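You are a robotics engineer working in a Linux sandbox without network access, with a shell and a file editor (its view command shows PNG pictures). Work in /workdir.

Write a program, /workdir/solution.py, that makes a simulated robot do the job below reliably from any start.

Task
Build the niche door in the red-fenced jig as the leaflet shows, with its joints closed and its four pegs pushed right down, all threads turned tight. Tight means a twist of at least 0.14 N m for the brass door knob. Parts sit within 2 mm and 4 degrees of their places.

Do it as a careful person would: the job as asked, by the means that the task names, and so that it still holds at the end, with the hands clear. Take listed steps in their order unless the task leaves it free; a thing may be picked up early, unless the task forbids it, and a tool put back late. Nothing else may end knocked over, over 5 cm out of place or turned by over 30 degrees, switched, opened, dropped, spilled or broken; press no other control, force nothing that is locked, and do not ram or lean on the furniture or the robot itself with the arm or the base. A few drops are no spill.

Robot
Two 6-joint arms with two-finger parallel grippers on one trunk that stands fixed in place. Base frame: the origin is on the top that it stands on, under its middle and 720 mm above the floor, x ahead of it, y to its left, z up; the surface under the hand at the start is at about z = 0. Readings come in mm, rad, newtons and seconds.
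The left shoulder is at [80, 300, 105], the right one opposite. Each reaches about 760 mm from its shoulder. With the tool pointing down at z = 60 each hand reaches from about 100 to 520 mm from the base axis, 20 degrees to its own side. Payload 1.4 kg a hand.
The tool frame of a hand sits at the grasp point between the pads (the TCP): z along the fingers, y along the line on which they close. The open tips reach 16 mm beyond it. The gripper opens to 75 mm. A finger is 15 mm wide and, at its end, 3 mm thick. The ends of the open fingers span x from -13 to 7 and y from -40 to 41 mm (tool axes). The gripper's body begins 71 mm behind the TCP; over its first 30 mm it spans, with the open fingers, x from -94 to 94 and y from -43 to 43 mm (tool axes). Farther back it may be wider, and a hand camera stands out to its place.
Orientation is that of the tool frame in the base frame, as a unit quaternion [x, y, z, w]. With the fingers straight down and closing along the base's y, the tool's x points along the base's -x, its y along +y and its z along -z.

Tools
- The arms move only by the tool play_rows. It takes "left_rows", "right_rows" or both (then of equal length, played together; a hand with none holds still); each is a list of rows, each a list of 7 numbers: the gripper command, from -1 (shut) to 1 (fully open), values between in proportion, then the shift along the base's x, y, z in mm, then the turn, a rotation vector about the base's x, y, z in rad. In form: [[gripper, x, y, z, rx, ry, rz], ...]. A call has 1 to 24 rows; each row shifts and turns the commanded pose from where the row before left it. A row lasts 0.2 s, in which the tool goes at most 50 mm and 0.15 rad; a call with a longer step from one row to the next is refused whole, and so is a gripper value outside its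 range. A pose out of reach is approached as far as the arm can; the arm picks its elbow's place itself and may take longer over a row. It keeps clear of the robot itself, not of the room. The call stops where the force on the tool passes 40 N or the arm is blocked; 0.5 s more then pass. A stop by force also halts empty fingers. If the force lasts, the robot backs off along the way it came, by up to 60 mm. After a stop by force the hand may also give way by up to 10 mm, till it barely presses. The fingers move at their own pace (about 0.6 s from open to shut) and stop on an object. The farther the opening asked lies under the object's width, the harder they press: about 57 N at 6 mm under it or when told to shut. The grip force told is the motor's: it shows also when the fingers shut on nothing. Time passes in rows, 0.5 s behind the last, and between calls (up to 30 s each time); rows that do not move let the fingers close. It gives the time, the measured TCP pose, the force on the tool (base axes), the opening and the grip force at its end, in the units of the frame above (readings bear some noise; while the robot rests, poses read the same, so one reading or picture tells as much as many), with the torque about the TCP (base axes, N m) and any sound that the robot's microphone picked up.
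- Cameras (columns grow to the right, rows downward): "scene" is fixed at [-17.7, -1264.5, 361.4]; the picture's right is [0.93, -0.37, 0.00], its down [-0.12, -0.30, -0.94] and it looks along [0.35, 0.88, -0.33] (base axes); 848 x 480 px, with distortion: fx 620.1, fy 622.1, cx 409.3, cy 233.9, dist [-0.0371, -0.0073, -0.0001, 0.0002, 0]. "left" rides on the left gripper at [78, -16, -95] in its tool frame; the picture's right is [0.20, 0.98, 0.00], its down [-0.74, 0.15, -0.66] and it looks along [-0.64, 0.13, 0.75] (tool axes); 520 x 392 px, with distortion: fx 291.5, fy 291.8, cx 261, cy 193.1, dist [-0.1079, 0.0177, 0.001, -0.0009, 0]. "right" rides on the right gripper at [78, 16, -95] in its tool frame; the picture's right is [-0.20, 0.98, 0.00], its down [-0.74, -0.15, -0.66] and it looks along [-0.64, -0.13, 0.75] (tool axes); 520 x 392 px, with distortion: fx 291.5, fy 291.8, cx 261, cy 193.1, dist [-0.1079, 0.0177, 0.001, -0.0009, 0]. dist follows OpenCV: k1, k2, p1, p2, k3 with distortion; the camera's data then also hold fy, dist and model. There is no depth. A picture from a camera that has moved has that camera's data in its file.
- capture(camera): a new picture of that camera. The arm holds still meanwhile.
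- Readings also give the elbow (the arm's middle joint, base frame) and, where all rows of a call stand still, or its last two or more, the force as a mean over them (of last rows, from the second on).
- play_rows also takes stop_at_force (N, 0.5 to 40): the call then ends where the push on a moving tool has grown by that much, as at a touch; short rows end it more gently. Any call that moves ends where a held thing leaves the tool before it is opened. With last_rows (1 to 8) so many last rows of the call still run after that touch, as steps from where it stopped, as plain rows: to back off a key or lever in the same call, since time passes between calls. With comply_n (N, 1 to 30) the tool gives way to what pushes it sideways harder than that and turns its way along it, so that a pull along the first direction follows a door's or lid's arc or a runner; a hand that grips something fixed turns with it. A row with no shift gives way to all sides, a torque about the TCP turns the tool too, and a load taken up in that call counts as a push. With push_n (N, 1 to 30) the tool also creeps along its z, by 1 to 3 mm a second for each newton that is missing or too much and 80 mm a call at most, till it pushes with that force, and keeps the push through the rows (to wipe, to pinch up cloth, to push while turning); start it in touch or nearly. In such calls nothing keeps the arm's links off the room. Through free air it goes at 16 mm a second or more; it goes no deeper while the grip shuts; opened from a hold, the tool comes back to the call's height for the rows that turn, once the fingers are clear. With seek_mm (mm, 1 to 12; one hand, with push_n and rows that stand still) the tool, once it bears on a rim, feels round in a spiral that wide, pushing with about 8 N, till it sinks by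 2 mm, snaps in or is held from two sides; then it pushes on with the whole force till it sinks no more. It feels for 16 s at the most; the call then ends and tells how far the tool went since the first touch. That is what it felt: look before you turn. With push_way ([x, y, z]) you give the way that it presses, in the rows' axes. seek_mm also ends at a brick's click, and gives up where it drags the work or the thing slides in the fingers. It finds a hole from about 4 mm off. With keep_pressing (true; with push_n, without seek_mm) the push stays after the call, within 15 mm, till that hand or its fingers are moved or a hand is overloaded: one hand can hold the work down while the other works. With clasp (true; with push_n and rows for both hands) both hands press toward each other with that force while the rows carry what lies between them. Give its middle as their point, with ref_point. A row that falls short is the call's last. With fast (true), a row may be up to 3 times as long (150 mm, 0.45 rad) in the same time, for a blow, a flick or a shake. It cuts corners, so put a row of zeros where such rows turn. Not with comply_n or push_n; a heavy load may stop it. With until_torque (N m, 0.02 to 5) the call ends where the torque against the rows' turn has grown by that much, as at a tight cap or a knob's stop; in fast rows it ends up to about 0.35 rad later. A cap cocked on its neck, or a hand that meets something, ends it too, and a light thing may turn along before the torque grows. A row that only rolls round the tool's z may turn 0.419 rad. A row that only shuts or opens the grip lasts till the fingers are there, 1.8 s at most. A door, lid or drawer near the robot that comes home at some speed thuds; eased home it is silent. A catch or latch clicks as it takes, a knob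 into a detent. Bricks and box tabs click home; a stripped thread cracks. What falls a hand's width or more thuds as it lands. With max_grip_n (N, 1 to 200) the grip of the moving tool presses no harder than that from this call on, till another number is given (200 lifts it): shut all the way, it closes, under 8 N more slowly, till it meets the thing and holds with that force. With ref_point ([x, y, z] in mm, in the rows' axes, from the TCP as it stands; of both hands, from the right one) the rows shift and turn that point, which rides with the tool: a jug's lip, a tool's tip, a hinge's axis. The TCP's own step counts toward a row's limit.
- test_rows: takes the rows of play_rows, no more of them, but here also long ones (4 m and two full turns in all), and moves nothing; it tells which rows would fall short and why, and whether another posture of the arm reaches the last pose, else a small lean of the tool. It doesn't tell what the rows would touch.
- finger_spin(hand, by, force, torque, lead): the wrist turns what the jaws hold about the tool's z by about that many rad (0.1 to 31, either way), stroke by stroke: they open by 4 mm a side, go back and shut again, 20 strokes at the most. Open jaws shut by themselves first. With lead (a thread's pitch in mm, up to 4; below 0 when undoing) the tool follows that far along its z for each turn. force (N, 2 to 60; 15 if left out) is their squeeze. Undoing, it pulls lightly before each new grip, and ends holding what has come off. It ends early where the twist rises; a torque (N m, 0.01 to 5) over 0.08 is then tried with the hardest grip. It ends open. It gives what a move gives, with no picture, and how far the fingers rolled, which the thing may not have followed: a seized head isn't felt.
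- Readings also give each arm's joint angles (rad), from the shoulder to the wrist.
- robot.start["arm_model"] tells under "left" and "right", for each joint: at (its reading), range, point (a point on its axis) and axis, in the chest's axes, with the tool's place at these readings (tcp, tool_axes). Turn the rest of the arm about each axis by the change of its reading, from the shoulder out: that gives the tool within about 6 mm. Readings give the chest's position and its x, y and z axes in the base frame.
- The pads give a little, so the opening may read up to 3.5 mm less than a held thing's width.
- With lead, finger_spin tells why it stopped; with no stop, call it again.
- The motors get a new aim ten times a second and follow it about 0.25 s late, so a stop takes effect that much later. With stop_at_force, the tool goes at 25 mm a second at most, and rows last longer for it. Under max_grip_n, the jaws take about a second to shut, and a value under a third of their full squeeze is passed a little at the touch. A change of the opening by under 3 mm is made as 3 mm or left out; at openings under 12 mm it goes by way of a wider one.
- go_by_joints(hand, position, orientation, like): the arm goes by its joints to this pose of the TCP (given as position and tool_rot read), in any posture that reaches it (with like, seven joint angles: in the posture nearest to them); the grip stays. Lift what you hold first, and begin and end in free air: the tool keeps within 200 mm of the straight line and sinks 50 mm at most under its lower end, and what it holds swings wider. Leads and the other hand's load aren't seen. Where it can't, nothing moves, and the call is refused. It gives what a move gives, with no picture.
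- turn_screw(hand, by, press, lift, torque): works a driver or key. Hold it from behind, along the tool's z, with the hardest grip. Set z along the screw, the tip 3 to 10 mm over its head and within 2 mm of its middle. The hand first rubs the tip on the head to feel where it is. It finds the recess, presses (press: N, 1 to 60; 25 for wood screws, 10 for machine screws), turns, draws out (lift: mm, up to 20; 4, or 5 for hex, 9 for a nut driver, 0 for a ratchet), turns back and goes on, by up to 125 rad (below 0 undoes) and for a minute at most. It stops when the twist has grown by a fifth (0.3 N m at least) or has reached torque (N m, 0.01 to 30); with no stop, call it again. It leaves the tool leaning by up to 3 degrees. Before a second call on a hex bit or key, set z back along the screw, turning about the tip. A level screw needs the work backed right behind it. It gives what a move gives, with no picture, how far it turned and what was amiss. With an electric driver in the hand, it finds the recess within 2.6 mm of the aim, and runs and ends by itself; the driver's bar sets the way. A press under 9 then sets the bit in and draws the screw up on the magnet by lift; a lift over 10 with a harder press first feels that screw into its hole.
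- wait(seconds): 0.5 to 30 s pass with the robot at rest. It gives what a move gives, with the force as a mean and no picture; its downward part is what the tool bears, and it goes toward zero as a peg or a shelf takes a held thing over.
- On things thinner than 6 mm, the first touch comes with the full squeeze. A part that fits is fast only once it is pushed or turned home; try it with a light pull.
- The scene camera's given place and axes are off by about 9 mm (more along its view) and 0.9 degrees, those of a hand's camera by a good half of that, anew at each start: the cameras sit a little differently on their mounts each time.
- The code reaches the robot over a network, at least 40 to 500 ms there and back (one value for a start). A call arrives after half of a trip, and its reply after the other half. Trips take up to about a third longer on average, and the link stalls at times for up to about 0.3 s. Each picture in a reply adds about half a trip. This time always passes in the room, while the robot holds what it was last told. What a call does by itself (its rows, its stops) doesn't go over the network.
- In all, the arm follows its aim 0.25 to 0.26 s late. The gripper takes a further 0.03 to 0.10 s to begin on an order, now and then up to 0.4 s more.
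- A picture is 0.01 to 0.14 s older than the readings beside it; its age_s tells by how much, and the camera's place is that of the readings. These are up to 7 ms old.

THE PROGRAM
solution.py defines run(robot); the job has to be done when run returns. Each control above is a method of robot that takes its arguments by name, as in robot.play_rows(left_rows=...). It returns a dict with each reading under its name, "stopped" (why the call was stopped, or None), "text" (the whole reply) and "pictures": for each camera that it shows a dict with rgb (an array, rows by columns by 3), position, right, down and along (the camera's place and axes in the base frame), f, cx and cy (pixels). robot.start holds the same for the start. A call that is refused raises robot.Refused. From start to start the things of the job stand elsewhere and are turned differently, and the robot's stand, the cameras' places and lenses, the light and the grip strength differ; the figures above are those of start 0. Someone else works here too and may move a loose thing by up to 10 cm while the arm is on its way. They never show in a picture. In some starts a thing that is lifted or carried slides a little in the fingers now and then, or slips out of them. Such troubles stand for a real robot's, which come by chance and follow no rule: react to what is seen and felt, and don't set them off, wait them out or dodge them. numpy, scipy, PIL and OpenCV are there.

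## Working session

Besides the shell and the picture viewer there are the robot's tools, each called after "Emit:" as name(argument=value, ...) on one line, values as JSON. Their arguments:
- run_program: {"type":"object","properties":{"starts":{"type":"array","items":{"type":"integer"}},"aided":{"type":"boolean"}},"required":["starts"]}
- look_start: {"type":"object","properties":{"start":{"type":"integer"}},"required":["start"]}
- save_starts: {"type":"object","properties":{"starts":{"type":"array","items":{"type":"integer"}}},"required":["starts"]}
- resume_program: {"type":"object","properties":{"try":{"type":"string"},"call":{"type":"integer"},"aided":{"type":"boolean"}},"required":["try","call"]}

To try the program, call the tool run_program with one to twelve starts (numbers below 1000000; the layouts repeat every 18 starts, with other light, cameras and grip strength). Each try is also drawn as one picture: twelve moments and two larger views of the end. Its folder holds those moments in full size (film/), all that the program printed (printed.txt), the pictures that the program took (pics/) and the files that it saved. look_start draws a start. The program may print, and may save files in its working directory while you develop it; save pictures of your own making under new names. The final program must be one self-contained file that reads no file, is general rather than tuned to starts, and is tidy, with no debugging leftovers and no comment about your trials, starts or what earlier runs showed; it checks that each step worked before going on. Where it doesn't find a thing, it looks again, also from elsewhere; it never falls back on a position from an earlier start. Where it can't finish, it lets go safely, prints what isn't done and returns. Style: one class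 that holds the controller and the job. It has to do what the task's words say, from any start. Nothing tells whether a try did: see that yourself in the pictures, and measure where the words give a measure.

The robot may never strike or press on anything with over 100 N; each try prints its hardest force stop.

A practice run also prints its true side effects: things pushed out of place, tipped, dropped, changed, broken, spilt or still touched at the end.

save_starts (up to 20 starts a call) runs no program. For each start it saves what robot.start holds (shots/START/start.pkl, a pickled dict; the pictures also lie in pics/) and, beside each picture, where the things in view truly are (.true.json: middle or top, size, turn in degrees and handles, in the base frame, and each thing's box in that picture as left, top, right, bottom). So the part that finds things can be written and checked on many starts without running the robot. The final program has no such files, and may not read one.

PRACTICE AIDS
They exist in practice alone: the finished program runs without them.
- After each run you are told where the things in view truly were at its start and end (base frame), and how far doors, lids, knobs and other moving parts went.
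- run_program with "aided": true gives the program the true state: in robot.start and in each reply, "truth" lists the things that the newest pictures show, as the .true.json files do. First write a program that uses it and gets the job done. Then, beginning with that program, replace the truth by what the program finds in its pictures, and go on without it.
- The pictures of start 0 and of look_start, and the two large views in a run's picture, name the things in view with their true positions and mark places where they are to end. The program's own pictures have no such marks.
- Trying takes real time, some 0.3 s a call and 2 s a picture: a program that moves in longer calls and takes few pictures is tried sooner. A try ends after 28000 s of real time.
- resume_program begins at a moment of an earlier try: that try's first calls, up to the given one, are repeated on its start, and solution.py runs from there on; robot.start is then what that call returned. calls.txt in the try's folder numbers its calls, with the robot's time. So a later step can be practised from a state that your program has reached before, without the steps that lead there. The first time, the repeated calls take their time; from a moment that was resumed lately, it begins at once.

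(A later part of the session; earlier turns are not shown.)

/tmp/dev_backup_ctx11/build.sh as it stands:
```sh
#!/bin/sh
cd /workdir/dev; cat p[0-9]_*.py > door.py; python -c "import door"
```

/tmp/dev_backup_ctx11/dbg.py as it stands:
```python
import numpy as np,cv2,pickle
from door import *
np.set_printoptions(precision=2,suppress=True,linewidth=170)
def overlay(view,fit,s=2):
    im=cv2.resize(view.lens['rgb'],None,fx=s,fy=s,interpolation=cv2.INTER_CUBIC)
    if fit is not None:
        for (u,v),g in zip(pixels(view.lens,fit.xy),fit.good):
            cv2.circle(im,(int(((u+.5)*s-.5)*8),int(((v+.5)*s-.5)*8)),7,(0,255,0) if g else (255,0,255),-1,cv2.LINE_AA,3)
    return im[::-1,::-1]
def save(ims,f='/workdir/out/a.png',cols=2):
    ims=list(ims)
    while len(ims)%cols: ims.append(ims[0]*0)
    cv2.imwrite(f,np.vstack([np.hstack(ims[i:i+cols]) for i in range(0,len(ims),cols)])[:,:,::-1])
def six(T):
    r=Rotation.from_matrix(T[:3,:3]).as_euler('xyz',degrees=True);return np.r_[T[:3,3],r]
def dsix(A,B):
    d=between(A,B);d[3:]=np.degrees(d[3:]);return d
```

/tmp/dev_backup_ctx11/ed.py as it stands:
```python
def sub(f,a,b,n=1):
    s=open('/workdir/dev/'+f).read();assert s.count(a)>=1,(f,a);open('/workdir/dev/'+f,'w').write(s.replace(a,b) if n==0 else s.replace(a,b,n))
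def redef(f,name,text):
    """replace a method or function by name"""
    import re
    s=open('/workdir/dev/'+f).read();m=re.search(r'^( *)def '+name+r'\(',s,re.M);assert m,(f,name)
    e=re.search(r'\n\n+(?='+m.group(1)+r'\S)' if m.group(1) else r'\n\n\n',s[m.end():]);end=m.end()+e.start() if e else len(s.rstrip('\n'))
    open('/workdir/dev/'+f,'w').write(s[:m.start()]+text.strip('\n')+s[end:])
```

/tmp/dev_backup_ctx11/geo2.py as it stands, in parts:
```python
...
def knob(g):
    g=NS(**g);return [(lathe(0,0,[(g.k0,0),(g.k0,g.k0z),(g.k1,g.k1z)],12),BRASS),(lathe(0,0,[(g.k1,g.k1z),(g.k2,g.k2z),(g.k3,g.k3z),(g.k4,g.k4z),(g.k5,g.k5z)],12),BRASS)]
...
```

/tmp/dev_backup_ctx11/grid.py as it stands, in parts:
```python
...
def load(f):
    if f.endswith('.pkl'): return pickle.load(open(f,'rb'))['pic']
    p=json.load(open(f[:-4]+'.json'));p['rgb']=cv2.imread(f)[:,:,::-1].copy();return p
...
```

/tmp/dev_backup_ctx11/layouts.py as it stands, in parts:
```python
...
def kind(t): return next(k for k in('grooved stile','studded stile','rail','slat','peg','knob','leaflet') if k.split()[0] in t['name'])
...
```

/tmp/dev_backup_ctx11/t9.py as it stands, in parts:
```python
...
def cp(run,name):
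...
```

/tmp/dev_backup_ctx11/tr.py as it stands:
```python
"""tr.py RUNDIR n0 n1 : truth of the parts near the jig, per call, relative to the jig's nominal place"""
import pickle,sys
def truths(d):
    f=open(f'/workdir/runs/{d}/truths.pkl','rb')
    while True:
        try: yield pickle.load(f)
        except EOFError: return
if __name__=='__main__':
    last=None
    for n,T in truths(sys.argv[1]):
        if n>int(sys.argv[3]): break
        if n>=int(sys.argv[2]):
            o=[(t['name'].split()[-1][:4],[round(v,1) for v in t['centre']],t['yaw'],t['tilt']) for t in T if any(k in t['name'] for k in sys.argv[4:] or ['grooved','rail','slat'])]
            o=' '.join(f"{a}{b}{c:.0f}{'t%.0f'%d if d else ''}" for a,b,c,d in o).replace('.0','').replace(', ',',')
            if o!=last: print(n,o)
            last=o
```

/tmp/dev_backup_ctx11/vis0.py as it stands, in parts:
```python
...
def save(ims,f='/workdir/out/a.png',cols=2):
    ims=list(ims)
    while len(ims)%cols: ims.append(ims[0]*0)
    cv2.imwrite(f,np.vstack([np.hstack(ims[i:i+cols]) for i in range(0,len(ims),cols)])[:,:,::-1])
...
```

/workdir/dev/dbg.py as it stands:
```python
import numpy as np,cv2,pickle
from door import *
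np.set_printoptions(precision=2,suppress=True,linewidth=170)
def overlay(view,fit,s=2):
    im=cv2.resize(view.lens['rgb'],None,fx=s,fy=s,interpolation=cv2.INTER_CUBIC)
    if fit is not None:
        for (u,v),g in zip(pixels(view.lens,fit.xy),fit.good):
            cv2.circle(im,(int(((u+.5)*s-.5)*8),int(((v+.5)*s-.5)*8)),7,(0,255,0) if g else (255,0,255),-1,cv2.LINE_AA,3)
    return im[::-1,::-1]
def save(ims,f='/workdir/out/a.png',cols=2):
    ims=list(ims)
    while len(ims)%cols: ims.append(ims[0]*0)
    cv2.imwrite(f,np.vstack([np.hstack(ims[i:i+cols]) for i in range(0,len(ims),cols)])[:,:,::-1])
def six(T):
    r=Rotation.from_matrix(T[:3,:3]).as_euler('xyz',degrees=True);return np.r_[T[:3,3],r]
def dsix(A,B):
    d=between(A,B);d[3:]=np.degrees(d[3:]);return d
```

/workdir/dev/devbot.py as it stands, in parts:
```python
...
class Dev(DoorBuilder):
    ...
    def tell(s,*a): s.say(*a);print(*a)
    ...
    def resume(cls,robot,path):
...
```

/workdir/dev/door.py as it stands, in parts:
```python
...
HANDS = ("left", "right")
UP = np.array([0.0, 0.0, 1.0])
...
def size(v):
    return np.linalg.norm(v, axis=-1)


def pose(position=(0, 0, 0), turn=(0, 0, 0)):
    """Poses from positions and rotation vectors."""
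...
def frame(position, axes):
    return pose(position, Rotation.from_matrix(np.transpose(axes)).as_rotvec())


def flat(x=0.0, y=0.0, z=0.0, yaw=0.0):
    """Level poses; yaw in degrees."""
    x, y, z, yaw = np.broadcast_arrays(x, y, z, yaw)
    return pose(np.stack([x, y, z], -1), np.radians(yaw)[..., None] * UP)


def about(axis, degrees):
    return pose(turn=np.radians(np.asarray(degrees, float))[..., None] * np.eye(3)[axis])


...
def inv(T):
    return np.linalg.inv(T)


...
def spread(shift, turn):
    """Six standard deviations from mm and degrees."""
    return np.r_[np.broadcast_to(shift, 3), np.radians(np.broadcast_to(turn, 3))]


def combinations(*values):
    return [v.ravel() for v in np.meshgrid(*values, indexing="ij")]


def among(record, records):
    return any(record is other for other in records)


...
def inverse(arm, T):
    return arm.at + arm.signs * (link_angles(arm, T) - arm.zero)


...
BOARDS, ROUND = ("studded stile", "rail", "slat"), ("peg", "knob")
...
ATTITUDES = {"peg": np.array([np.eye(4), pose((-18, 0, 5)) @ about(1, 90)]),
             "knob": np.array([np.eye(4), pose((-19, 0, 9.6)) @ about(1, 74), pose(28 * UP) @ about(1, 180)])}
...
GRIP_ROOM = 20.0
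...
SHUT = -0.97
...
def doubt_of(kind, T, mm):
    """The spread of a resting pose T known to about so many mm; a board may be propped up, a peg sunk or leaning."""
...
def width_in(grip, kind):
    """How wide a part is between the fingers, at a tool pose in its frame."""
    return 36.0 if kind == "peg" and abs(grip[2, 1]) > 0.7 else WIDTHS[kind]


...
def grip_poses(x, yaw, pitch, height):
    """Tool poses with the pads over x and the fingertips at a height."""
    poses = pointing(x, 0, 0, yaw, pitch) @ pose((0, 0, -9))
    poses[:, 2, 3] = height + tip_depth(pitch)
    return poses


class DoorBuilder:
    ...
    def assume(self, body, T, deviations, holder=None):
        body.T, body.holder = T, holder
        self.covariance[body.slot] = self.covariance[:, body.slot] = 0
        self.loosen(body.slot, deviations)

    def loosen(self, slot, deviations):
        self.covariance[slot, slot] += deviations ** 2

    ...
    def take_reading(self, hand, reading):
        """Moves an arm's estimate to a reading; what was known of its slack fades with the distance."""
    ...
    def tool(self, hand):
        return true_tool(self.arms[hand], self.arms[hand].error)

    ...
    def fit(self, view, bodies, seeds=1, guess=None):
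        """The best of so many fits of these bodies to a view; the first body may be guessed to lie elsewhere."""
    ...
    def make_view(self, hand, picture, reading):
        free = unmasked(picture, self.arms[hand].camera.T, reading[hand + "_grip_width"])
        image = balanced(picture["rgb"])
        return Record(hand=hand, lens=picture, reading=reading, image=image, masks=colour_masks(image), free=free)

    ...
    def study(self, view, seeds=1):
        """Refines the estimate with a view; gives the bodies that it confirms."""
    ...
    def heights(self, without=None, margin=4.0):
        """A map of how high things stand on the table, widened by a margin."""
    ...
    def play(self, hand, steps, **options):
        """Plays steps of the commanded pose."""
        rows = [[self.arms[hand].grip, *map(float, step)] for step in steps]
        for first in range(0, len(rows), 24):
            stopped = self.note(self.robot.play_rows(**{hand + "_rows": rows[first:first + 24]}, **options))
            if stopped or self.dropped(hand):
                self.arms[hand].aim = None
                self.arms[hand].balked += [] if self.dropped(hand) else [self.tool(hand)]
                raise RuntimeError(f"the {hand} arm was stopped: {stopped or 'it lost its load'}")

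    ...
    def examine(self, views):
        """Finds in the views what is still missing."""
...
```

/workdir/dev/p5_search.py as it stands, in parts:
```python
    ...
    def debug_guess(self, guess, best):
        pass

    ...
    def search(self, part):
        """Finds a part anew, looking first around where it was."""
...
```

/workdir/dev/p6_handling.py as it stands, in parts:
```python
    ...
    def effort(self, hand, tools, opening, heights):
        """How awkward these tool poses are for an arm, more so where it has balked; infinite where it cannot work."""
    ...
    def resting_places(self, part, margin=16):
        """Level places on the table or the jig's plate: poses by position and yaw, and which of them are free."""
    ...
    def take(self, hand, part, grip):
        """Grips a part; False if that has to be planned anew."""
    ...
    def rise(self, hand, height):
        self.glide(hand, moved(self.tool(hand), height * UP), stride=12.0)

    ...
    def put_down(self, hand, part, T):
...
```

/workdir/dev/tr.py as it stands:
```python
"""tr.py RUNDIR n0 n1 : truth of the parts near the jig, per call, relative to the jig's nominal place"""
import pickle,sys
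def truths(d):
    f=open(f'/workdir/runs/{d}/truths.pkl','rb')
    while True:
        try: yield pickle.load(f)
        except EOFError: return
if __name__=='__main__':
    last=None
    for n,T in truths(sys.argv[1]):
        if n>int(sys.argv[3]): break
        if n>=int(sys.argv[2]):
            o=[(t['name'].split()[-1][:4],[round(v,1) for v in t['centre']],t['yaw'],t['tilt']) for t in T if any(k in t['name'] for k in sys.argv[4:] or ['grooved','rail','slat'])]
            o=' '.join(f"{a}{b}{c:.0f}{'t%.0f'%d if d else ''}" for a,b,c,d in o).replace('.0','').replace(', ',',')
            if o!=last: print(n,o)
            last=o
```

View /workdir/out/a.png

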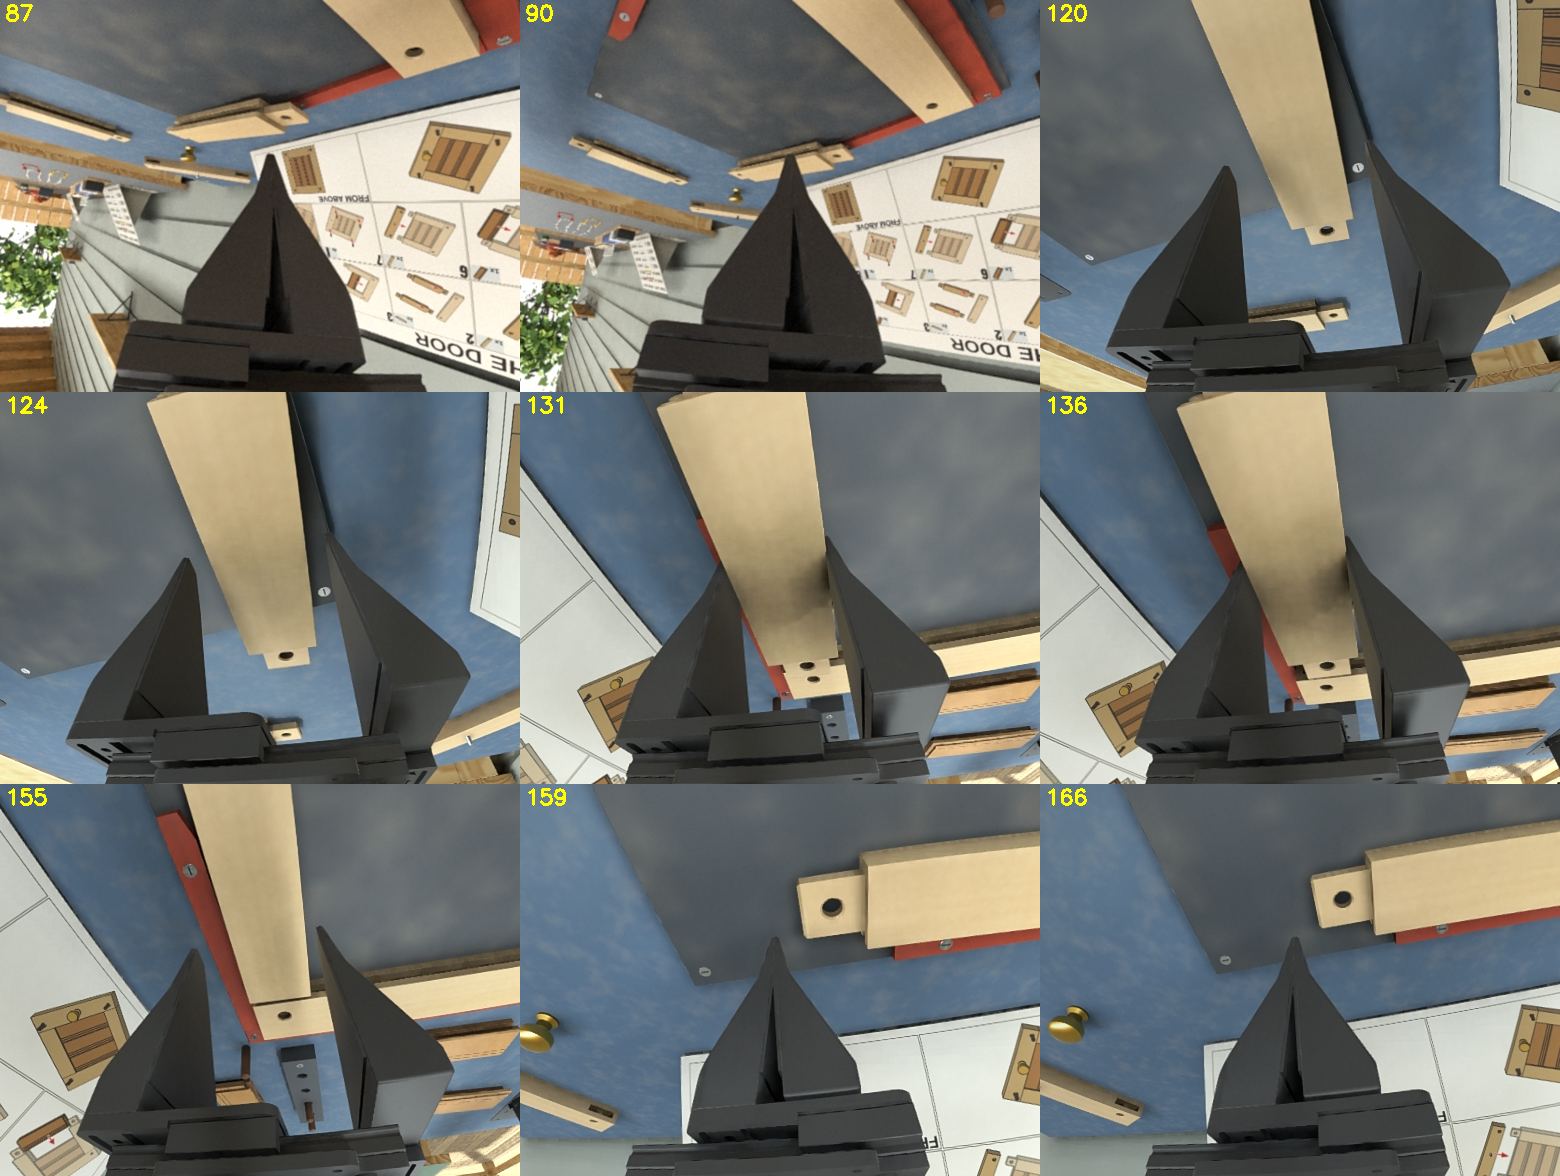

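```bash
cd /workdir/dev; cat t9.py | cut -c1-250; cat > t31.py <<'E'
"""offline views from an unaided run's pics, with the state of a dev run on the same start"""
from t9 import *
import json,glob
def picview(b,run,devrun,n,opening=0.):
    f=glob.glob(f'/workdir/runs/{run}/pics/{n:03d}_*.json')[-1];hand=f.split('_')[-1][:-5]
    j=json.load(open(f));j['rgb']=cv2.imread(f[:-4]+'png')[:,:,::-1].copy()
    st=pickle.load(open(f'/workdir/runs/{devrun}/start.pkl','rb'));p=st['pictures'][hand]
    cam=lambda p:frame(p['position'],[p['right'],p['down'],p['along']])
    T0=pose(st[hand+'_position'],Rotation.from_quat(st[hand+'_tool_rot']).as_rotvec())
    T=cam(j)@inv(inv(T0)@cam(p));q=np.zeros(7);q[JOINTS]=inverse(b.arms[hand],T)
    r={hand+'_position':T[:3,3],hand+'_tool_rot':Rotation.from_matrix(T[:3,:3]).as_quat(),hand+'_joint angles':q,hand+'_grip_width':opening,hand+'_ft_force':[0,0,0],hand+'_torque':[0,0,0]}
    v=b.make_view(hand,j,r);v.n=n;return v
E
cat > t32.py <<'E'
from t31 import *
b,_=cp('038_start68','rail1');V=lambda n,o=0.:picview(b,'037_start68','038_start68',n,o)
p=min(b.rails,key=lambda r:size(r.T[:2,3]-(149,-655)));print([six(r.T).round() for r in b.rails])
b.debug_guess=lambda g,t:print('  guess',g.kind,round(g.score,2),g.centre.round(),len(g.poses),'->',six(t.T).round(1),np.round(t.support))
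w=b.weigh
def weigh(kind,T,o,ws):
    r=w(kind,T,o,ws)
    if os.environ.get("V") and r.support>-1e9: print("     ",six(T).round(),"->",six(r.T).round(1),np.round(r.support),len(ws))
    return r
b.weigh=weigh
p.T=flat(440,-290,30,90)
for ns,t in (((78,80,87),97),((99,102,105),109),((111,113,117),120)):
    p.last=p.T;p.T=None;b.examine([V(n) for n in ns]);print(ns,p.T is not None and six(p.T))
    b.loosen(p.slot, spread((3, 3, 0), (0, 0, 2)));v=V(t,65.);print('sight',among(p,b.study(v,4)),six(p.T))
E
export OMP_NUM_THREADS=1 OPENBLAS_NUM_THREADS=1; mkdir -p /tmp/w && cd /tmp/w && V=1 PYTHONPATH=/workdir/dev timeout 550 python /workdir/dev/t32.py 2>&1 | cut -c1-200 | tail -120
```

```text
from devbot import *
import glob
def cp(run,name):
    d=glob.glob(f'/workdir/runs/{run:03d}_*')[0] if isinstance(run,int) else '/workdir/runs/'+run
    b=DoorBuilder.__new__(DoorBuilder);n,s=pickle.load(open(f'{d}/cp_{name}.pkl','rb'));b.__dict__.update(s)
    for p in b.bodies:
        if p.kind in SHAPES: p.shape=SHAPES[p.kind]
        p.last=getattr(p,'last',None)
    for a in b.arms.values(): a.balked=getattr(a,'balked',[])
    b.steps=b.leaflet_steps()
    def view(k):
        h,l,r=pickle.load(open(f'{d}/v{k:03d}.pkl','rb'));return b.make_view(h,l,r)
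    return b,view
if __name__=='__main__':
    b,view=cp(23,'peg1');ims=[]
    for k,box_ in((379,(200,100,330,230)),(250,(230,260,360,350))):
        v=view(k);im=v.lens['rgb'].copy();x0,y0,x1,y1=box_
        big=cv2.resize(np.clip((im[y0:y1,x0:x1]/255.)**.7*255,0,255).astype(np.uint8),(780,780*(y1-y0)//(x1-x0)),interpolation=cv2.INTER_CUBIC);m=cv2.resize(v.free[y0:y1,x0:x1],big.shape[1::-1],interpolation=cv2.INTER_NEAREST)
        big[cv2.Canny((m*255).astype(np.uint8),50,100)>0]=(255,255,0);ims.append(np.pad(big,((0,780-len(big)),(0,0),(0,0))))
    save(ims)
Traceback (most recent call last):
  File "/workdir/dev/t32.py", line 1, in <module>
    from t31 import *
  File "/workdir/dev/t31.py", line 2, in <module>
    from t9 import *
  File "/workdir/dev/t9.py", line 1, in <module>
    from devbot import *
  File "/workdir/dev/devbot.py", line 3, in <module>
    from dbg import *
  File "/workdir/dev/dbg.py", line 1, in <module>
    import numpy as np,cv2,pickle
ModuleNotFoundError: No module named 'cv2'
```

```bash
export OMP_NUM_THREADS=1 OPENBLAS_NUM_THREADS=1; cd /tmp/w && V=1 timeout 550 python /workdir/dev/t32.py 2>&1 | cut -c1-200 | tail -120
```

```text
[array([ 293., -534.,   -0.,   -0.,    0.,   -6.]), array([ 145., -656.,   -0.,   -0.,    0.,    9.])]
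      [ 444. -308.   12.    0.    0.   88.] -> [ 450.  -294.3   12.    -0.    -0.    77.5] 406.0 3
  guess slat 1.3 [ 452. -288.   25.] 4 -> [ 450.  -294.3   12.    -0.    -0.    77.5] 406.0
(78, 80, 87) [ 449.08 -294.07   12.06   -0.01   -0.09   78.45]
sight False [ 449.07 -294.07   12.06   -0.01   -0.09   78.45]
      [ 444. -308.   12.    0.    0.   88.] -> [ 448.7 -293.6   12.     0.    -0.    78. ] 387.0 3
      [ 444. -308.   12.    0.    0.  -92.] -> [ 448.1 -293.3   12.     0.     0.  -101.9] 121.0 3
  guess slat 1.31 [ 448. -304.   22.] 2 -> [ 448.7 -293.6   12.     0.    -0.    78. ] 387.0
(99, 102, 105) [ 448.6  -294.1    12.03    0.     -0.05   78.42]
sight False [ 448.6  -294.1    12.03    0.     -0.05   78.42]
      [ 444. -308.   12.    0.    0.  -92.] -> [ 448.4 -293.1   12.     0.     0.  -102. ] 123.0 3
  guess slat 1.27 [ 448. -304.   22.] 2 -> [ 448.4 -293.1   12.     0.     0.  -102. ] 123.0
(111, 113, 117) [ 449.48 -293.7    12.03    0.02    0.06 -101.39]
sight True [ 446.26 -290.81   12.05    0.02    0.07  -98.59]
```

```bash
export OMP_NUM_THREADS=1 OPENBLAS_NUM_THREADS=1; cd /tmp/w && cat > /workdir/dev/t33.py <<'E'
from t31 import *
b,_=cp('038_start68','rail1');V=lambda n,o=0.:picview(b,'037_start68','038_start68',n,o)
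p=min(b.rails,key=lambda r:size(r.T[:2,3]-(149,-655)))
ims=[]
for T,dv in((flat(448.6,-294.1,12,78.4),None),(flat(448.6,-294.1,12,78.4),spread((3,3,3),(4,2,3)))):
  for n,o in((99,0),(102,0),(97,65)):
    b.assume(p,T,doubt_of('rail',T,3) if dv is None else dv);v=V(n,o);b.take_reading(v.hand,v.reading)
    f=b.fit(v,[p],8);print(n,six(f.poses[1]),f.shares,f.counts,f.support);ims.append(overlay(v,f,1.3))
save(ims,cols=3)
E
timeout 550 python /workdir/dev/t33.py 2>&1 | cut -c1-200 | tail
```

```text
99 [ 447.97 -293.65   12.04    0.     -0.02   77.84] [0.68] [379] 177.09784476808406
102 [ 446.64 -294.61   11.98    0.     -0.03   78.78] [0.73] [366] 152.58856588515937
97 [ 445.7  -288.27   12.08   -0.     -0.03   80.15] [0.83] [144] 25.839622783465664
99 [ 446.78 -293.92   14.35    0.32   -3.08   80.44] [0.95] [374] 252.57689235312824
102 [ 446.25 -290.92   13.39    0.06   -2.94   80.58] [0.9] [363] 224.179131045908
97 [ 445.07 -292.12   15.66    0.07   -2.62   80.55] [0.99] [137] 120.36163696733378
```

View /workdir/out/a.png

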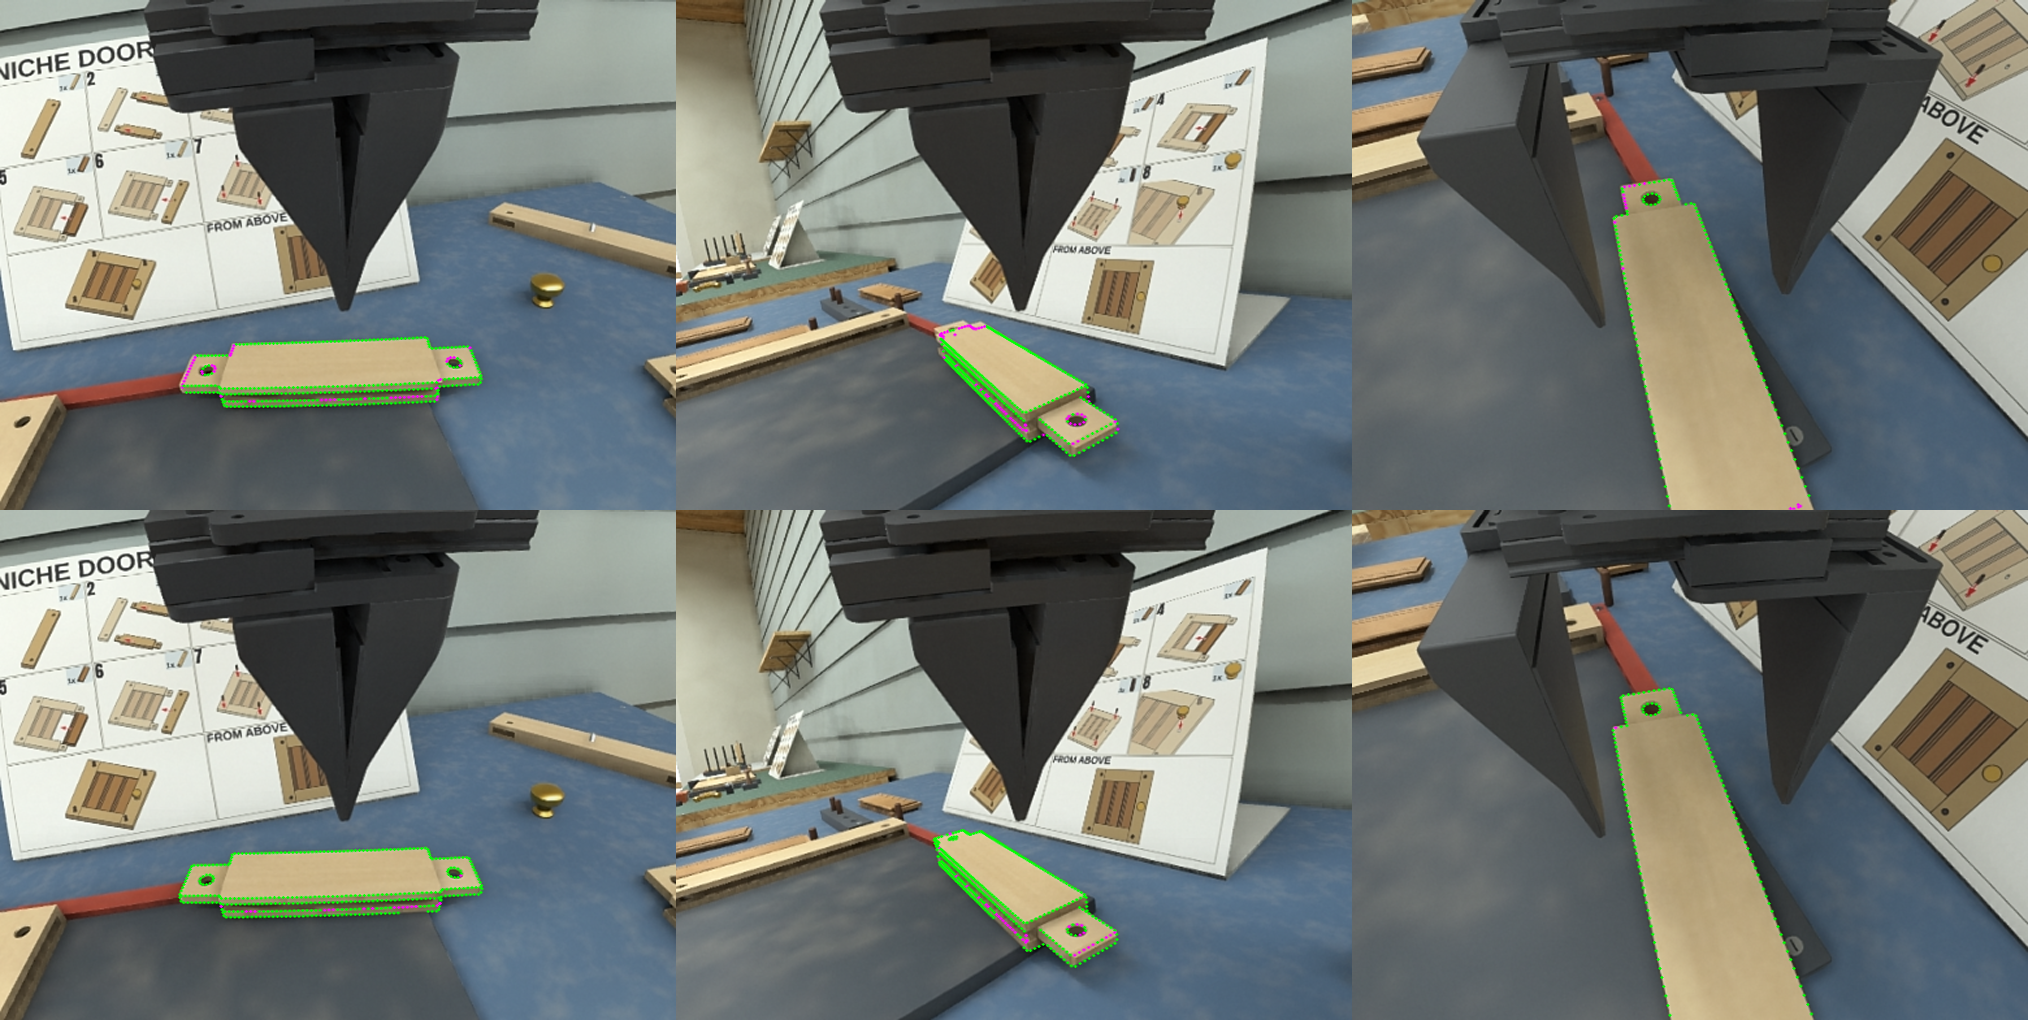

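```bash
cd /workdir/dev && sed -n 60,122p p5_search.py; sed -n '/def free_round/,/def sight/p' p6_handling.py; cat t20.py | cut -c1-260
```

```text
        body, fits = self.candidate, []
        body.kind, body.shape = kind, SHAPES[kind]
        self.assume(body, T, doubt_of(kind, T, 25 if kind == "leaflet" else 8))
        self.take_reading(origin.hand, origin.reading)
        fit = self.fit(origin, [body], seeds=8)
        if fit and fit.shares[0] > 0.6:
            self.assume(body, fit.poses[1], doubt_of(kind, T, 2.5))
            for view in witnesses:
                self.take_reading(view.hand, view.reading)
                fits.append(self.fit(view, [body], seeds=2))
        fits, T, body.T = [fit for fit in fits if fit], body.T, None
        credible = fits and np.average([fit.shares[0] for fit in fits], weights=[fit.counts[0] for fit in fits]) > 0.6
        return Record(kind=kind, T=T, support=sum(fit.support for fit in fits) if credible else -np.inf)

    def missing(self, kinds):
        return [body for body in self.bodies if body.kind in kinds and body.T is None and body is not self.candidate]

    def occupied(self, kind, point):
        """Whether a known part is at this point; pegs and the knob may sit within a board."""
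        return any((solid.faces[:, :3] @ spot(inv(self.where(body)), point) + solid.faces[:, 3]).max() < 4
                   for body in self.known() if body is not self.jig and (kind not in ROUND or body.kind in ROUND)
                   for solid in body.shape.solids)

    def seats(self, part):
        """The poses close to where a round part was lost at which it would sit, more or less deep, in a seat."""
        places = [self.door(step.place) @ step.place for step in self.steps if step.parts[0].kind == part.kind]
        return [moved(T, lift * UP) for T in places if part.kind in ROUND and size((T - part.last)[:2, 3]) < 60
                for lift in (0, 5, 10)]

    def discover(self, views, kinds):
        """Finds in the views what is missing of these kinds of things, which may be taken for each other."""
        guesses, heights = [], self.heights(margin=0)
        for view in views if self.missing(kinds) else []:
            self.revisit(view)
            for kind in kinds:
                guesses += (blob_guesses if kind in ROUND else footprint_guesses)(view, kind, heights)
        for part in self.missing(kinds):
            if part.last is not None:
                guesses.append(fallen_guess(views, part, heights, self.random))
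                guesses[-1].poses += self.seats(part)
        guesses.sort(key=lambda guess: -guess.score)
        for _ in range(25):
            guesses = [guess for guess in guesses if guess.view is None or not self.occupied(guess.kind, guess.centre)]
            if not guesses or not self.missing(kinds):
                break
            first = guesses[0]
            reach = (70, 20, 99) if first.kind in BOARDS else 5 if first.kind in ROUND else (40, 150, 99)
            near = [g for g in guesses if (np.abs((g.centre - first.centre) @ first.poses[0][:3, :3]) < reach).all()]
            rivals = [g for kind in kinds for g in [g for g in near if g.kind == kind][:4 // len(kinds)]]
            guesses = [guess for guess in guesses if not among(guess, rivals)]
            witnesses = self.witnesses(views, first.kind, first.poses[0])
            options = [self.weigh(g.kind, T, g.view or [*witnesses, *views][0], witnesses)
                       for g in rivals for T in g.poses]
            best = max(options, key=lambda option: option.support)
            self.debug_guess(first, best)
            if best.support > 8 and self.missing([best.kind]) and not self.occupied(best.kind, spot(best.T, 10 * UP)):
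                body = self.missing([best.kind])[0]
                self.assume(body, best.T, doubt_of(best.kind, best.T, 3))
                if not any([among(body, self.study(view, seeds=2)) for view in witnesses]):
                    body.T = None

    def debug_guess(self, guess, best):
        pass
    def free_round(self, parts):
        """Looks again at a round part that no grip suits; a peg that lies along an edge is moved off it by its ends."""
        part = parts[0]
        self.search(part)
        middle, axis = spot(part.T, 18 * UP), part.T[:3, 2]
        level = flat(*middle[:2], middle[2] - 5, np.degrees(np.arctan2(axis[1], axis[0])))
        yaw, shift, pitch = combinations([90, -90], [0, 4, -2], [0, 15, 30, 42])
        tools = level @ flat(yaw=yaw) @ grip_poses(shift, 0, pitch, 0.8)
        costs = np.array([np.min([self.effort(hand, tools, 36 + GRIP_ROOM, self.heights(part, margin)) - margin
                                  for margin in (0, 2, 4)], axis=0) + pitch / 30 for hand in HANDS])
        if part.kind != "peg" or abs(axis[2]) > 0.3 or not np.isfinite(costs.min()):
            raise RuntimeError(f"no grip suits the {part.kind}")
        hand, choice = np.unravel_index(costs.argmin(), costs.shape)
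        part.T = level @ ATTITUDES["peg"][1]
        if self.take(HANDS[hand], part, inv(part.T) @ tools[choice]):
            self.rise(HANDS[hand], 20)
            self.set_aside(HANDS[hand], part)

    def sight(self, hand, part):
"""survey quality over saved runs"""
from data import *
import time,multiprocessing as mp
from t3 import report
from tr import truths
def job(run):
    t0=time.time()
    if isinstance(run,int):
        b,V,T=offline(run);V=[v for i,v in enumerate(V) if i%17<11]
    else:
        b,V=run_views(run);V=V[:22];s=run.split('start')[-1];T=load(int(s)%18+18)[2]
    G=[];b.debug_guess=lambda g,t:G.append((t.kind[0],round(float(t.share),2),round(t.support),t.n)) if t.support>0 and t.kind in ROUND else None
    b.examine(V);t=time.time()-t0;Q={h:[] for h in HANDS}
    for v in V:
        b.take_reading(v.hand,v.reading);f=b.fit(v,[b.jig]) if b.jig.T is not None else None
        if f and f.counts[0]>100: Q[v.hand].append((f.support,f.counts[0]))
    print(run,[round(float(np.sum(q,0)[0]/np.sum(q,0)[1]),2) if q else None for q in Q.values()],report(b,T),str(G).replace(' ','').replace("'",''),'%.0fs'%t,flush=True)
if __name__=='__main__':
    S=[int(a) if a.isdigit() else a for a in sys.argv[1:]] or ['028_start12','028_start1','028_start14','028_start17']+list(range(18,36))
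    mp.Pool(2).map(job,S,1)
```

```bash
cd /workdir/dev && cat > /tmp/e.py <<'E'
from ed import *
sub('p5_search.py','''        return Record(kind=kind, T=T, support=sum(fit.support for fit in fits) if credible else -np.inf)
''','''        return Record(kind=kind, T=T, origin=origin, support=sum(fit.support for fit in fits) if credible else -np.inf)

    def reconsider(self, found, witnesses):
        """Weighs a board that was found against itself turned end for end, and against both slightly propped up."""
        level, turned, *propped = (self.weigh(found.kind, found.T @ flat(z=lift, yaw=yaw), found.origin, witnesses)
                                   for lift in (0, 2) for yaw in (0, 180))
        self.debug_guess(None, (found, level, turned, *propped))
        for option in propped:
            option.support *= 0.85
        return max(found, level, turned, *propped, key=lambda option: option.support)
''')
sub('p5_search.py','''            self.debug_guess(first, best)
''','''            if best.kind in BOARDS and best.support > 8:
                best = self.reconsider(best, witnesses)
            self.debug_guess(first, best)
''')
redef('p6_handling.py','free_round','''
    def free_round(self, parts):
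        """Looks again at a round part that no grip suits, and moves it in a makeshift one.

        Lying along an edge, it is taken by its ends. On its head, the knob is taken at a slant and tipped over.
        """
        part = parts[0]
        self.search(part)
        axis = part.T[:3, 2]
        on_head = part.kind == "knob" and axis[2] < -0.9
        rest = ATTITUDES[part.kind][2 if on_head else 1]
        if on_head:
            yaws, pitch = np.arange(0, 360, 15), np.array([-36, 45])
            grips = grip_poses(0, [0, 180], pitch, 1)
        else:
            middle, height = (0, 0.8) if part.kind == "peg" else (-6.5, 8)
            yaws = np.degrees(np.arctan2(axis[1:2], axis[0]))
            yaw, shift, pitch = combinations([90, -90], [0, 4, -2], [0, 15, 30, 42])
            grips = flat(x=middle, yaw=yaw) @ grip_poses(shift, 0, pitch, height)
        ways, grips = flat(*part.T[:3, 3], yaws) @ pose(-rest[:3, 3]) @ rest, inv(rest) @ grips
        costs = np.array([np.min([self.effort(hand, ways[:, None] @ grips, 36 + GRIP_ROOM, self.heights(part, margin))
                                  - margin for margin in (0, 2, 4)], axis=0) + np.abs(pitch) / 30 for hand in HANDS])
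        if not (on_head or abs(axis[2]) < 0.4) or not np.isfinite(costs.min()):
            raise RuntimeError(f"no grip suits the {part.kind}")
        hand, way, grip = np.unravel_index(costs.argmin(), costs.shape)
        part.T = ways[way]
        if self.take(HANDS[hand], part, grips[grip]):
            self.rise(HANDS[hand], 20)
            self.set_aside(HANDS[hand], part, tilt=23 * on_head)
            self.search(part)
''')
redef('p6_handling.py','set_aside','''
    def set_aside(self, hand, part, tilt=0):
        """Puts a held part down at a free place close by; the knob may be let go while still tilted about its head."""
        places, free = self.resting_places(part, 26 if part.kind in ROUND else 16)
        places = places[free] @ pose(21 * UP) @ about(1, tilt) @ pose(-21 * UP)
        cost = self.effort(hand, places @ inv(part.T), width_in(inv(part.T), part.kind) + GRIP_ROOM, self.heights())
        cost += size(places[:, :2, 3] - self.tool(hand)[:2, 3]) / 100 + 5 * (places[:, 2, 2] < 0.5)
        self.put_down(hand, part, places[cost.argmin()])
''')
sub('t20.py',"G.append((t.kind[0],round(float(t.share),2),round(t.support),t.n)) if t.support>0 and t.kind in ROUND else None","G.append((t[0].kind[:2],*[int(max(x.support,-1)) for x in t])) if g is None else None")
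sub('t32.py',"b.debug_guess=lambda g,t:print(","b.debug_guess=lambda g,t:print([round(max(x.support,-1)) for x in t]) if g is None else print(")
E
PYTHONPATH=. python /tmp/e.py && ./build.sh; export OMP_NUM_THREADS=1 OPENBLAS_NUM_THREADS=1; cd /tmp/w && timeout 550 python /workdir/dev/t32.py 2>&1 | cut -c1-200 | tail -20; cd /workdir/dev; timeout 500 python t20.py 2>&1 | cut -c1-420
```

```text
[array([ 293., -534.,   -0.,   -0.,    0.,   -6.]), array([ 145., -656.,   -0.,   -0.,    0.,    9.])]
[406, 402, -1, 711, 373]
  guess slat 1.3 [ 452. -288.   25.] 4 -> [ 448.4 -294.5   13.8    0.1   -2.3   79.7] 604.0
(78, 80, 87) [ 447.06 -293.18   14.96    0.31   -2.93   80.41]
sight True [ 445.84 -292.48   14.95    0.31   -2.92   80.45]
[388, 393, 123, 703, 315]
  guess slat 1.31 [ 448. -304.   22.] 2 -> [ 447.9 -293.9   14.     0.3   -2.9   80.4] 598.0
(99, 102, 105) [ 447.13 -292.82   14.93    0.42   -2.89   80.37]
sight True [ 446.37 -293.57   14.92    0.43   -2.88   80.42]
[125, 125, -1, 318, 726]
  guess slat 1.26 [ 448. -304.   22.] 2 -> [ 448.4 -293.8   13.7    0.4   -2.8   80.3] 617.0
(111, 113, 117) [ 447.31 -292.76   14.94    0.42   -2.84   80.33]
sight True [ 446.64 -292.9    14.91    0.42   -2.85   80.4 ]
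```

```bash
pkill -f t20.py; cd /workdir/dev; export OMP_NUM_THREADS=1 OPENBLAS_NUM_THREADS=1; (nohup python t20.py 028_start12 028_start14 19 20 21 22 24 25 > /tmp/t20.out 2>&1 &) ; tail -n +555 ../runs/037_start57/calls.txt | head -30 | tr '\n' ';' | sed 's/play_rows/p/g;s/capture/C/g'; grep -c capture ../runs/037_start57/calls.txt; ls ../runs/038_start57/cp_*; grep -n capture ../runs/037_start57/calls.txt | tail -31 | head -8
```

```text
555 1087.2 s p;556 1089.4 s p;557 1090.8 s p;558 1092.4 s p;559 1097.5 s p;560 1098.0 s C;561 1102.4 s p;562 1102.8 s C;563 1112.0 s p;564 1114.2 s p;565 1114.7 s C;566 1122.0 s p;567 1124.6 s p;568 1130.4 s p;569 1135.7 s p;570 1136.2 s C;571 1142.8 s p;572 1148.0 s p;573 1151.4 s p;574 1151.8 s C;575 1156.7 s p;576 1157.1 s C;577 1166.0 s p;578 1168.6 s p;579 1169.1 s C;580 1175.9 s p;581 1178.5 s p;582 1184.4 s p;583 1189.6 s p;584 1190.1 s C;137
../runs/038_start57/cp_end.pkl
../runs/038_start57/cp_knob.pkl
../runs/038_start57/cp_peg1.pkl
../runs/038_start57/cp_peg2.pkl
../runs/038_start57/cp_peg3.pkl
../runs/038_start57/cp_peg4.pkl
../runs/038_start57/cp_rail1.pkl
../runs/038_start57/cp_rail2.pkl
../runs/038_start57/cp_rail2_1.pkl
../runs/038_start57/cp_slat1.pkl
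../runs/038_start57/cp_slat2.pkl
../runs/038_start57/cp_slat3.pkl
../runs/038_start57/cp_slat3_1.pkl
../runs/038_start57/cp_studdedstile.pkl
538:538 1045.6 s capture
540:540 1049.2 s capture
545:545 1069.2 s capture
547:547 1076.3 s capture
550:550 1080.0 s capture
560:560 1098.0 s capture
562:562 1102.8 s capture
565:565 1114.7 s capture
```

```bash
cd /workdir; cat > solution.py <<'E'
import sys
sys.path.insert(0,'/workdir/dev')
from devbot import *
def run(robot):
    b=Dev.resume(robot,'/workdir/runs/038_start57/cp_knob.pkl')
    try:
        for a in b.arms.values(): a.grip=SHUT
        b.knob.T=flat(380,-640,0);b.search(b.knob);b.run()
    except Exception: b.tell(traceback.format_exc()[-600:])
E
```

```text
(no output)
```

Emit:
resume_program(try="037_start57", call=565, aided=true)

```text
start 57: the program ran to its end; ended at 1834 s after 279 calls; force stops 0; side effects: none; picture: runs/039_start57/film.png
truly, at the start (base frame, mm): studded door stile middle [276.0, -418.0, 15.0], turned -93.0 degrees; door rail middle [354.0, -502.0, 10.0], turned -2.0 degrees; door rail middle [224.0, -613.0, 10.0], turned -4.0 degrees; beadboard slat middle [237.0, 65.0, 8.0], turned -95.0 degrees; beadboard slat middle [212.0, 207.0, 8.0], turned 137.0 degrees; beadboard slat middle [436.0, 256.0, 8.0], turned 103.0 degrees; walnut peg middle [465.0, 179.0, 18.0], turned 77.0 degrees; walnut peg middle [379.0, 152.0, 18.0], turned -87.0 degrees; walnut peg middle [411.0, 107.0, 18.0], turned -24.0 degrees; walnut peg middle [512.0, 51.0, 18.0], turned 135.0 degrees; brass door knob middle [407.0, -649.0, 14.0], turned -68.0 degrees; grooved door stile middle [340.0, -67.0, 22.0], turned -90.0 degrees
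truly, at the end (base frame, mm): studded door stile middle [339.0, -262.0, 27.0], turned -90.0 degrees; door rail middle [237.0, -164.0, 22.0], turned -90.0 degrees; door rail middle [442.0, -164.0, 22.0], turned 90.0 degrees; beadboard slat middle [339.0, -112.0, 20.0], turned -90.0 degrees; beadboard slat middle [339.0, -162.0, 20.0], turned -90.0 degrees; beadboard slat middle [339.0, -212.0, 20.0], turned -90.0 degrees; walnut peg middle [236.0, -255.0, 32.0], turned -8.0 degrees; walnut peg middle [236.0, -73.0, 32.0], turned 87.0 degrees; walnut peg middle [443.0, -74.0, 32.0], turned -75.0 degrees; walnut peg middle [443.0, -255.0, 32.0], turned 105.0 degrees; brass door knob middle [339.0, -262.0, 45.0], turned 128.0 degrees; grooved door stile middle [339.0, -67.0, 22.0], turned -90.0 degrees
search knob [ 380. -640.    0.]
found [ 350. -652.   28. -180.    0.  141.]
search knob [ 350. -652.   28.]
found [ 352. -652.   28. -180.   -0.  169.]
Trying again: the right arm was stopped: stopped in row 5 (right hand): the held thing left the tool; the commanded pose is now the measured one.
search knob [ 340. -632.   83.]
found [ 383. -685.   10.   -0.   74.  124.]
Trying again: the right arm was stopped: stopped in row 20 (right hand): the held thing left the tool; the commanded pose is now the measured one.
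search knob [ 357. -350.   57.]
found [ 416. -460.   10.    0.   74.  115.]
tight [0.27 0.18 0.23 0.23 0.5  0.63] idle 0.05 strokes 9
The door is built.
```

```bash
cat /tmp/t20.out | cut -c1-420
```

```text
multiprocessing.pool.RemoteTraceback: 
"""
Traceback (most recent call last):
  File "/workdir/dev/t20.py", line 17, in job
    print(run,[round(float(np.sum(q,0)[0]/np.sum(q,0)[1]),2) if q else None for q in Q.values()],report(b,T),str(G).replace(' ','').replace("'",''),'%.0fs'%t,flush=True)
                                                                                                 ~~~~~~^^^^^
  File "/workdir/dev/t3.py", line 12, in report
    if p.kind not in SHAPES or p is b.trial or p.kind=='jig' or p is b.grooved: continue
                                    ^^^^^^^
AttributeError: 'DoorBuilder' object has no attribute 'trial'
"""

The above exception was the direct cause of the following exception:

Traceback (most recent call last):
  File "/workdir/dev/t20.py", line 20, in <module>
    mp.Pool(2).map(job,S,1)
    ~~~~~~~~~~~~~~^^^^^^^^^
AttributeError: 'DoorBuilder' object has no attribute 'trial'
```

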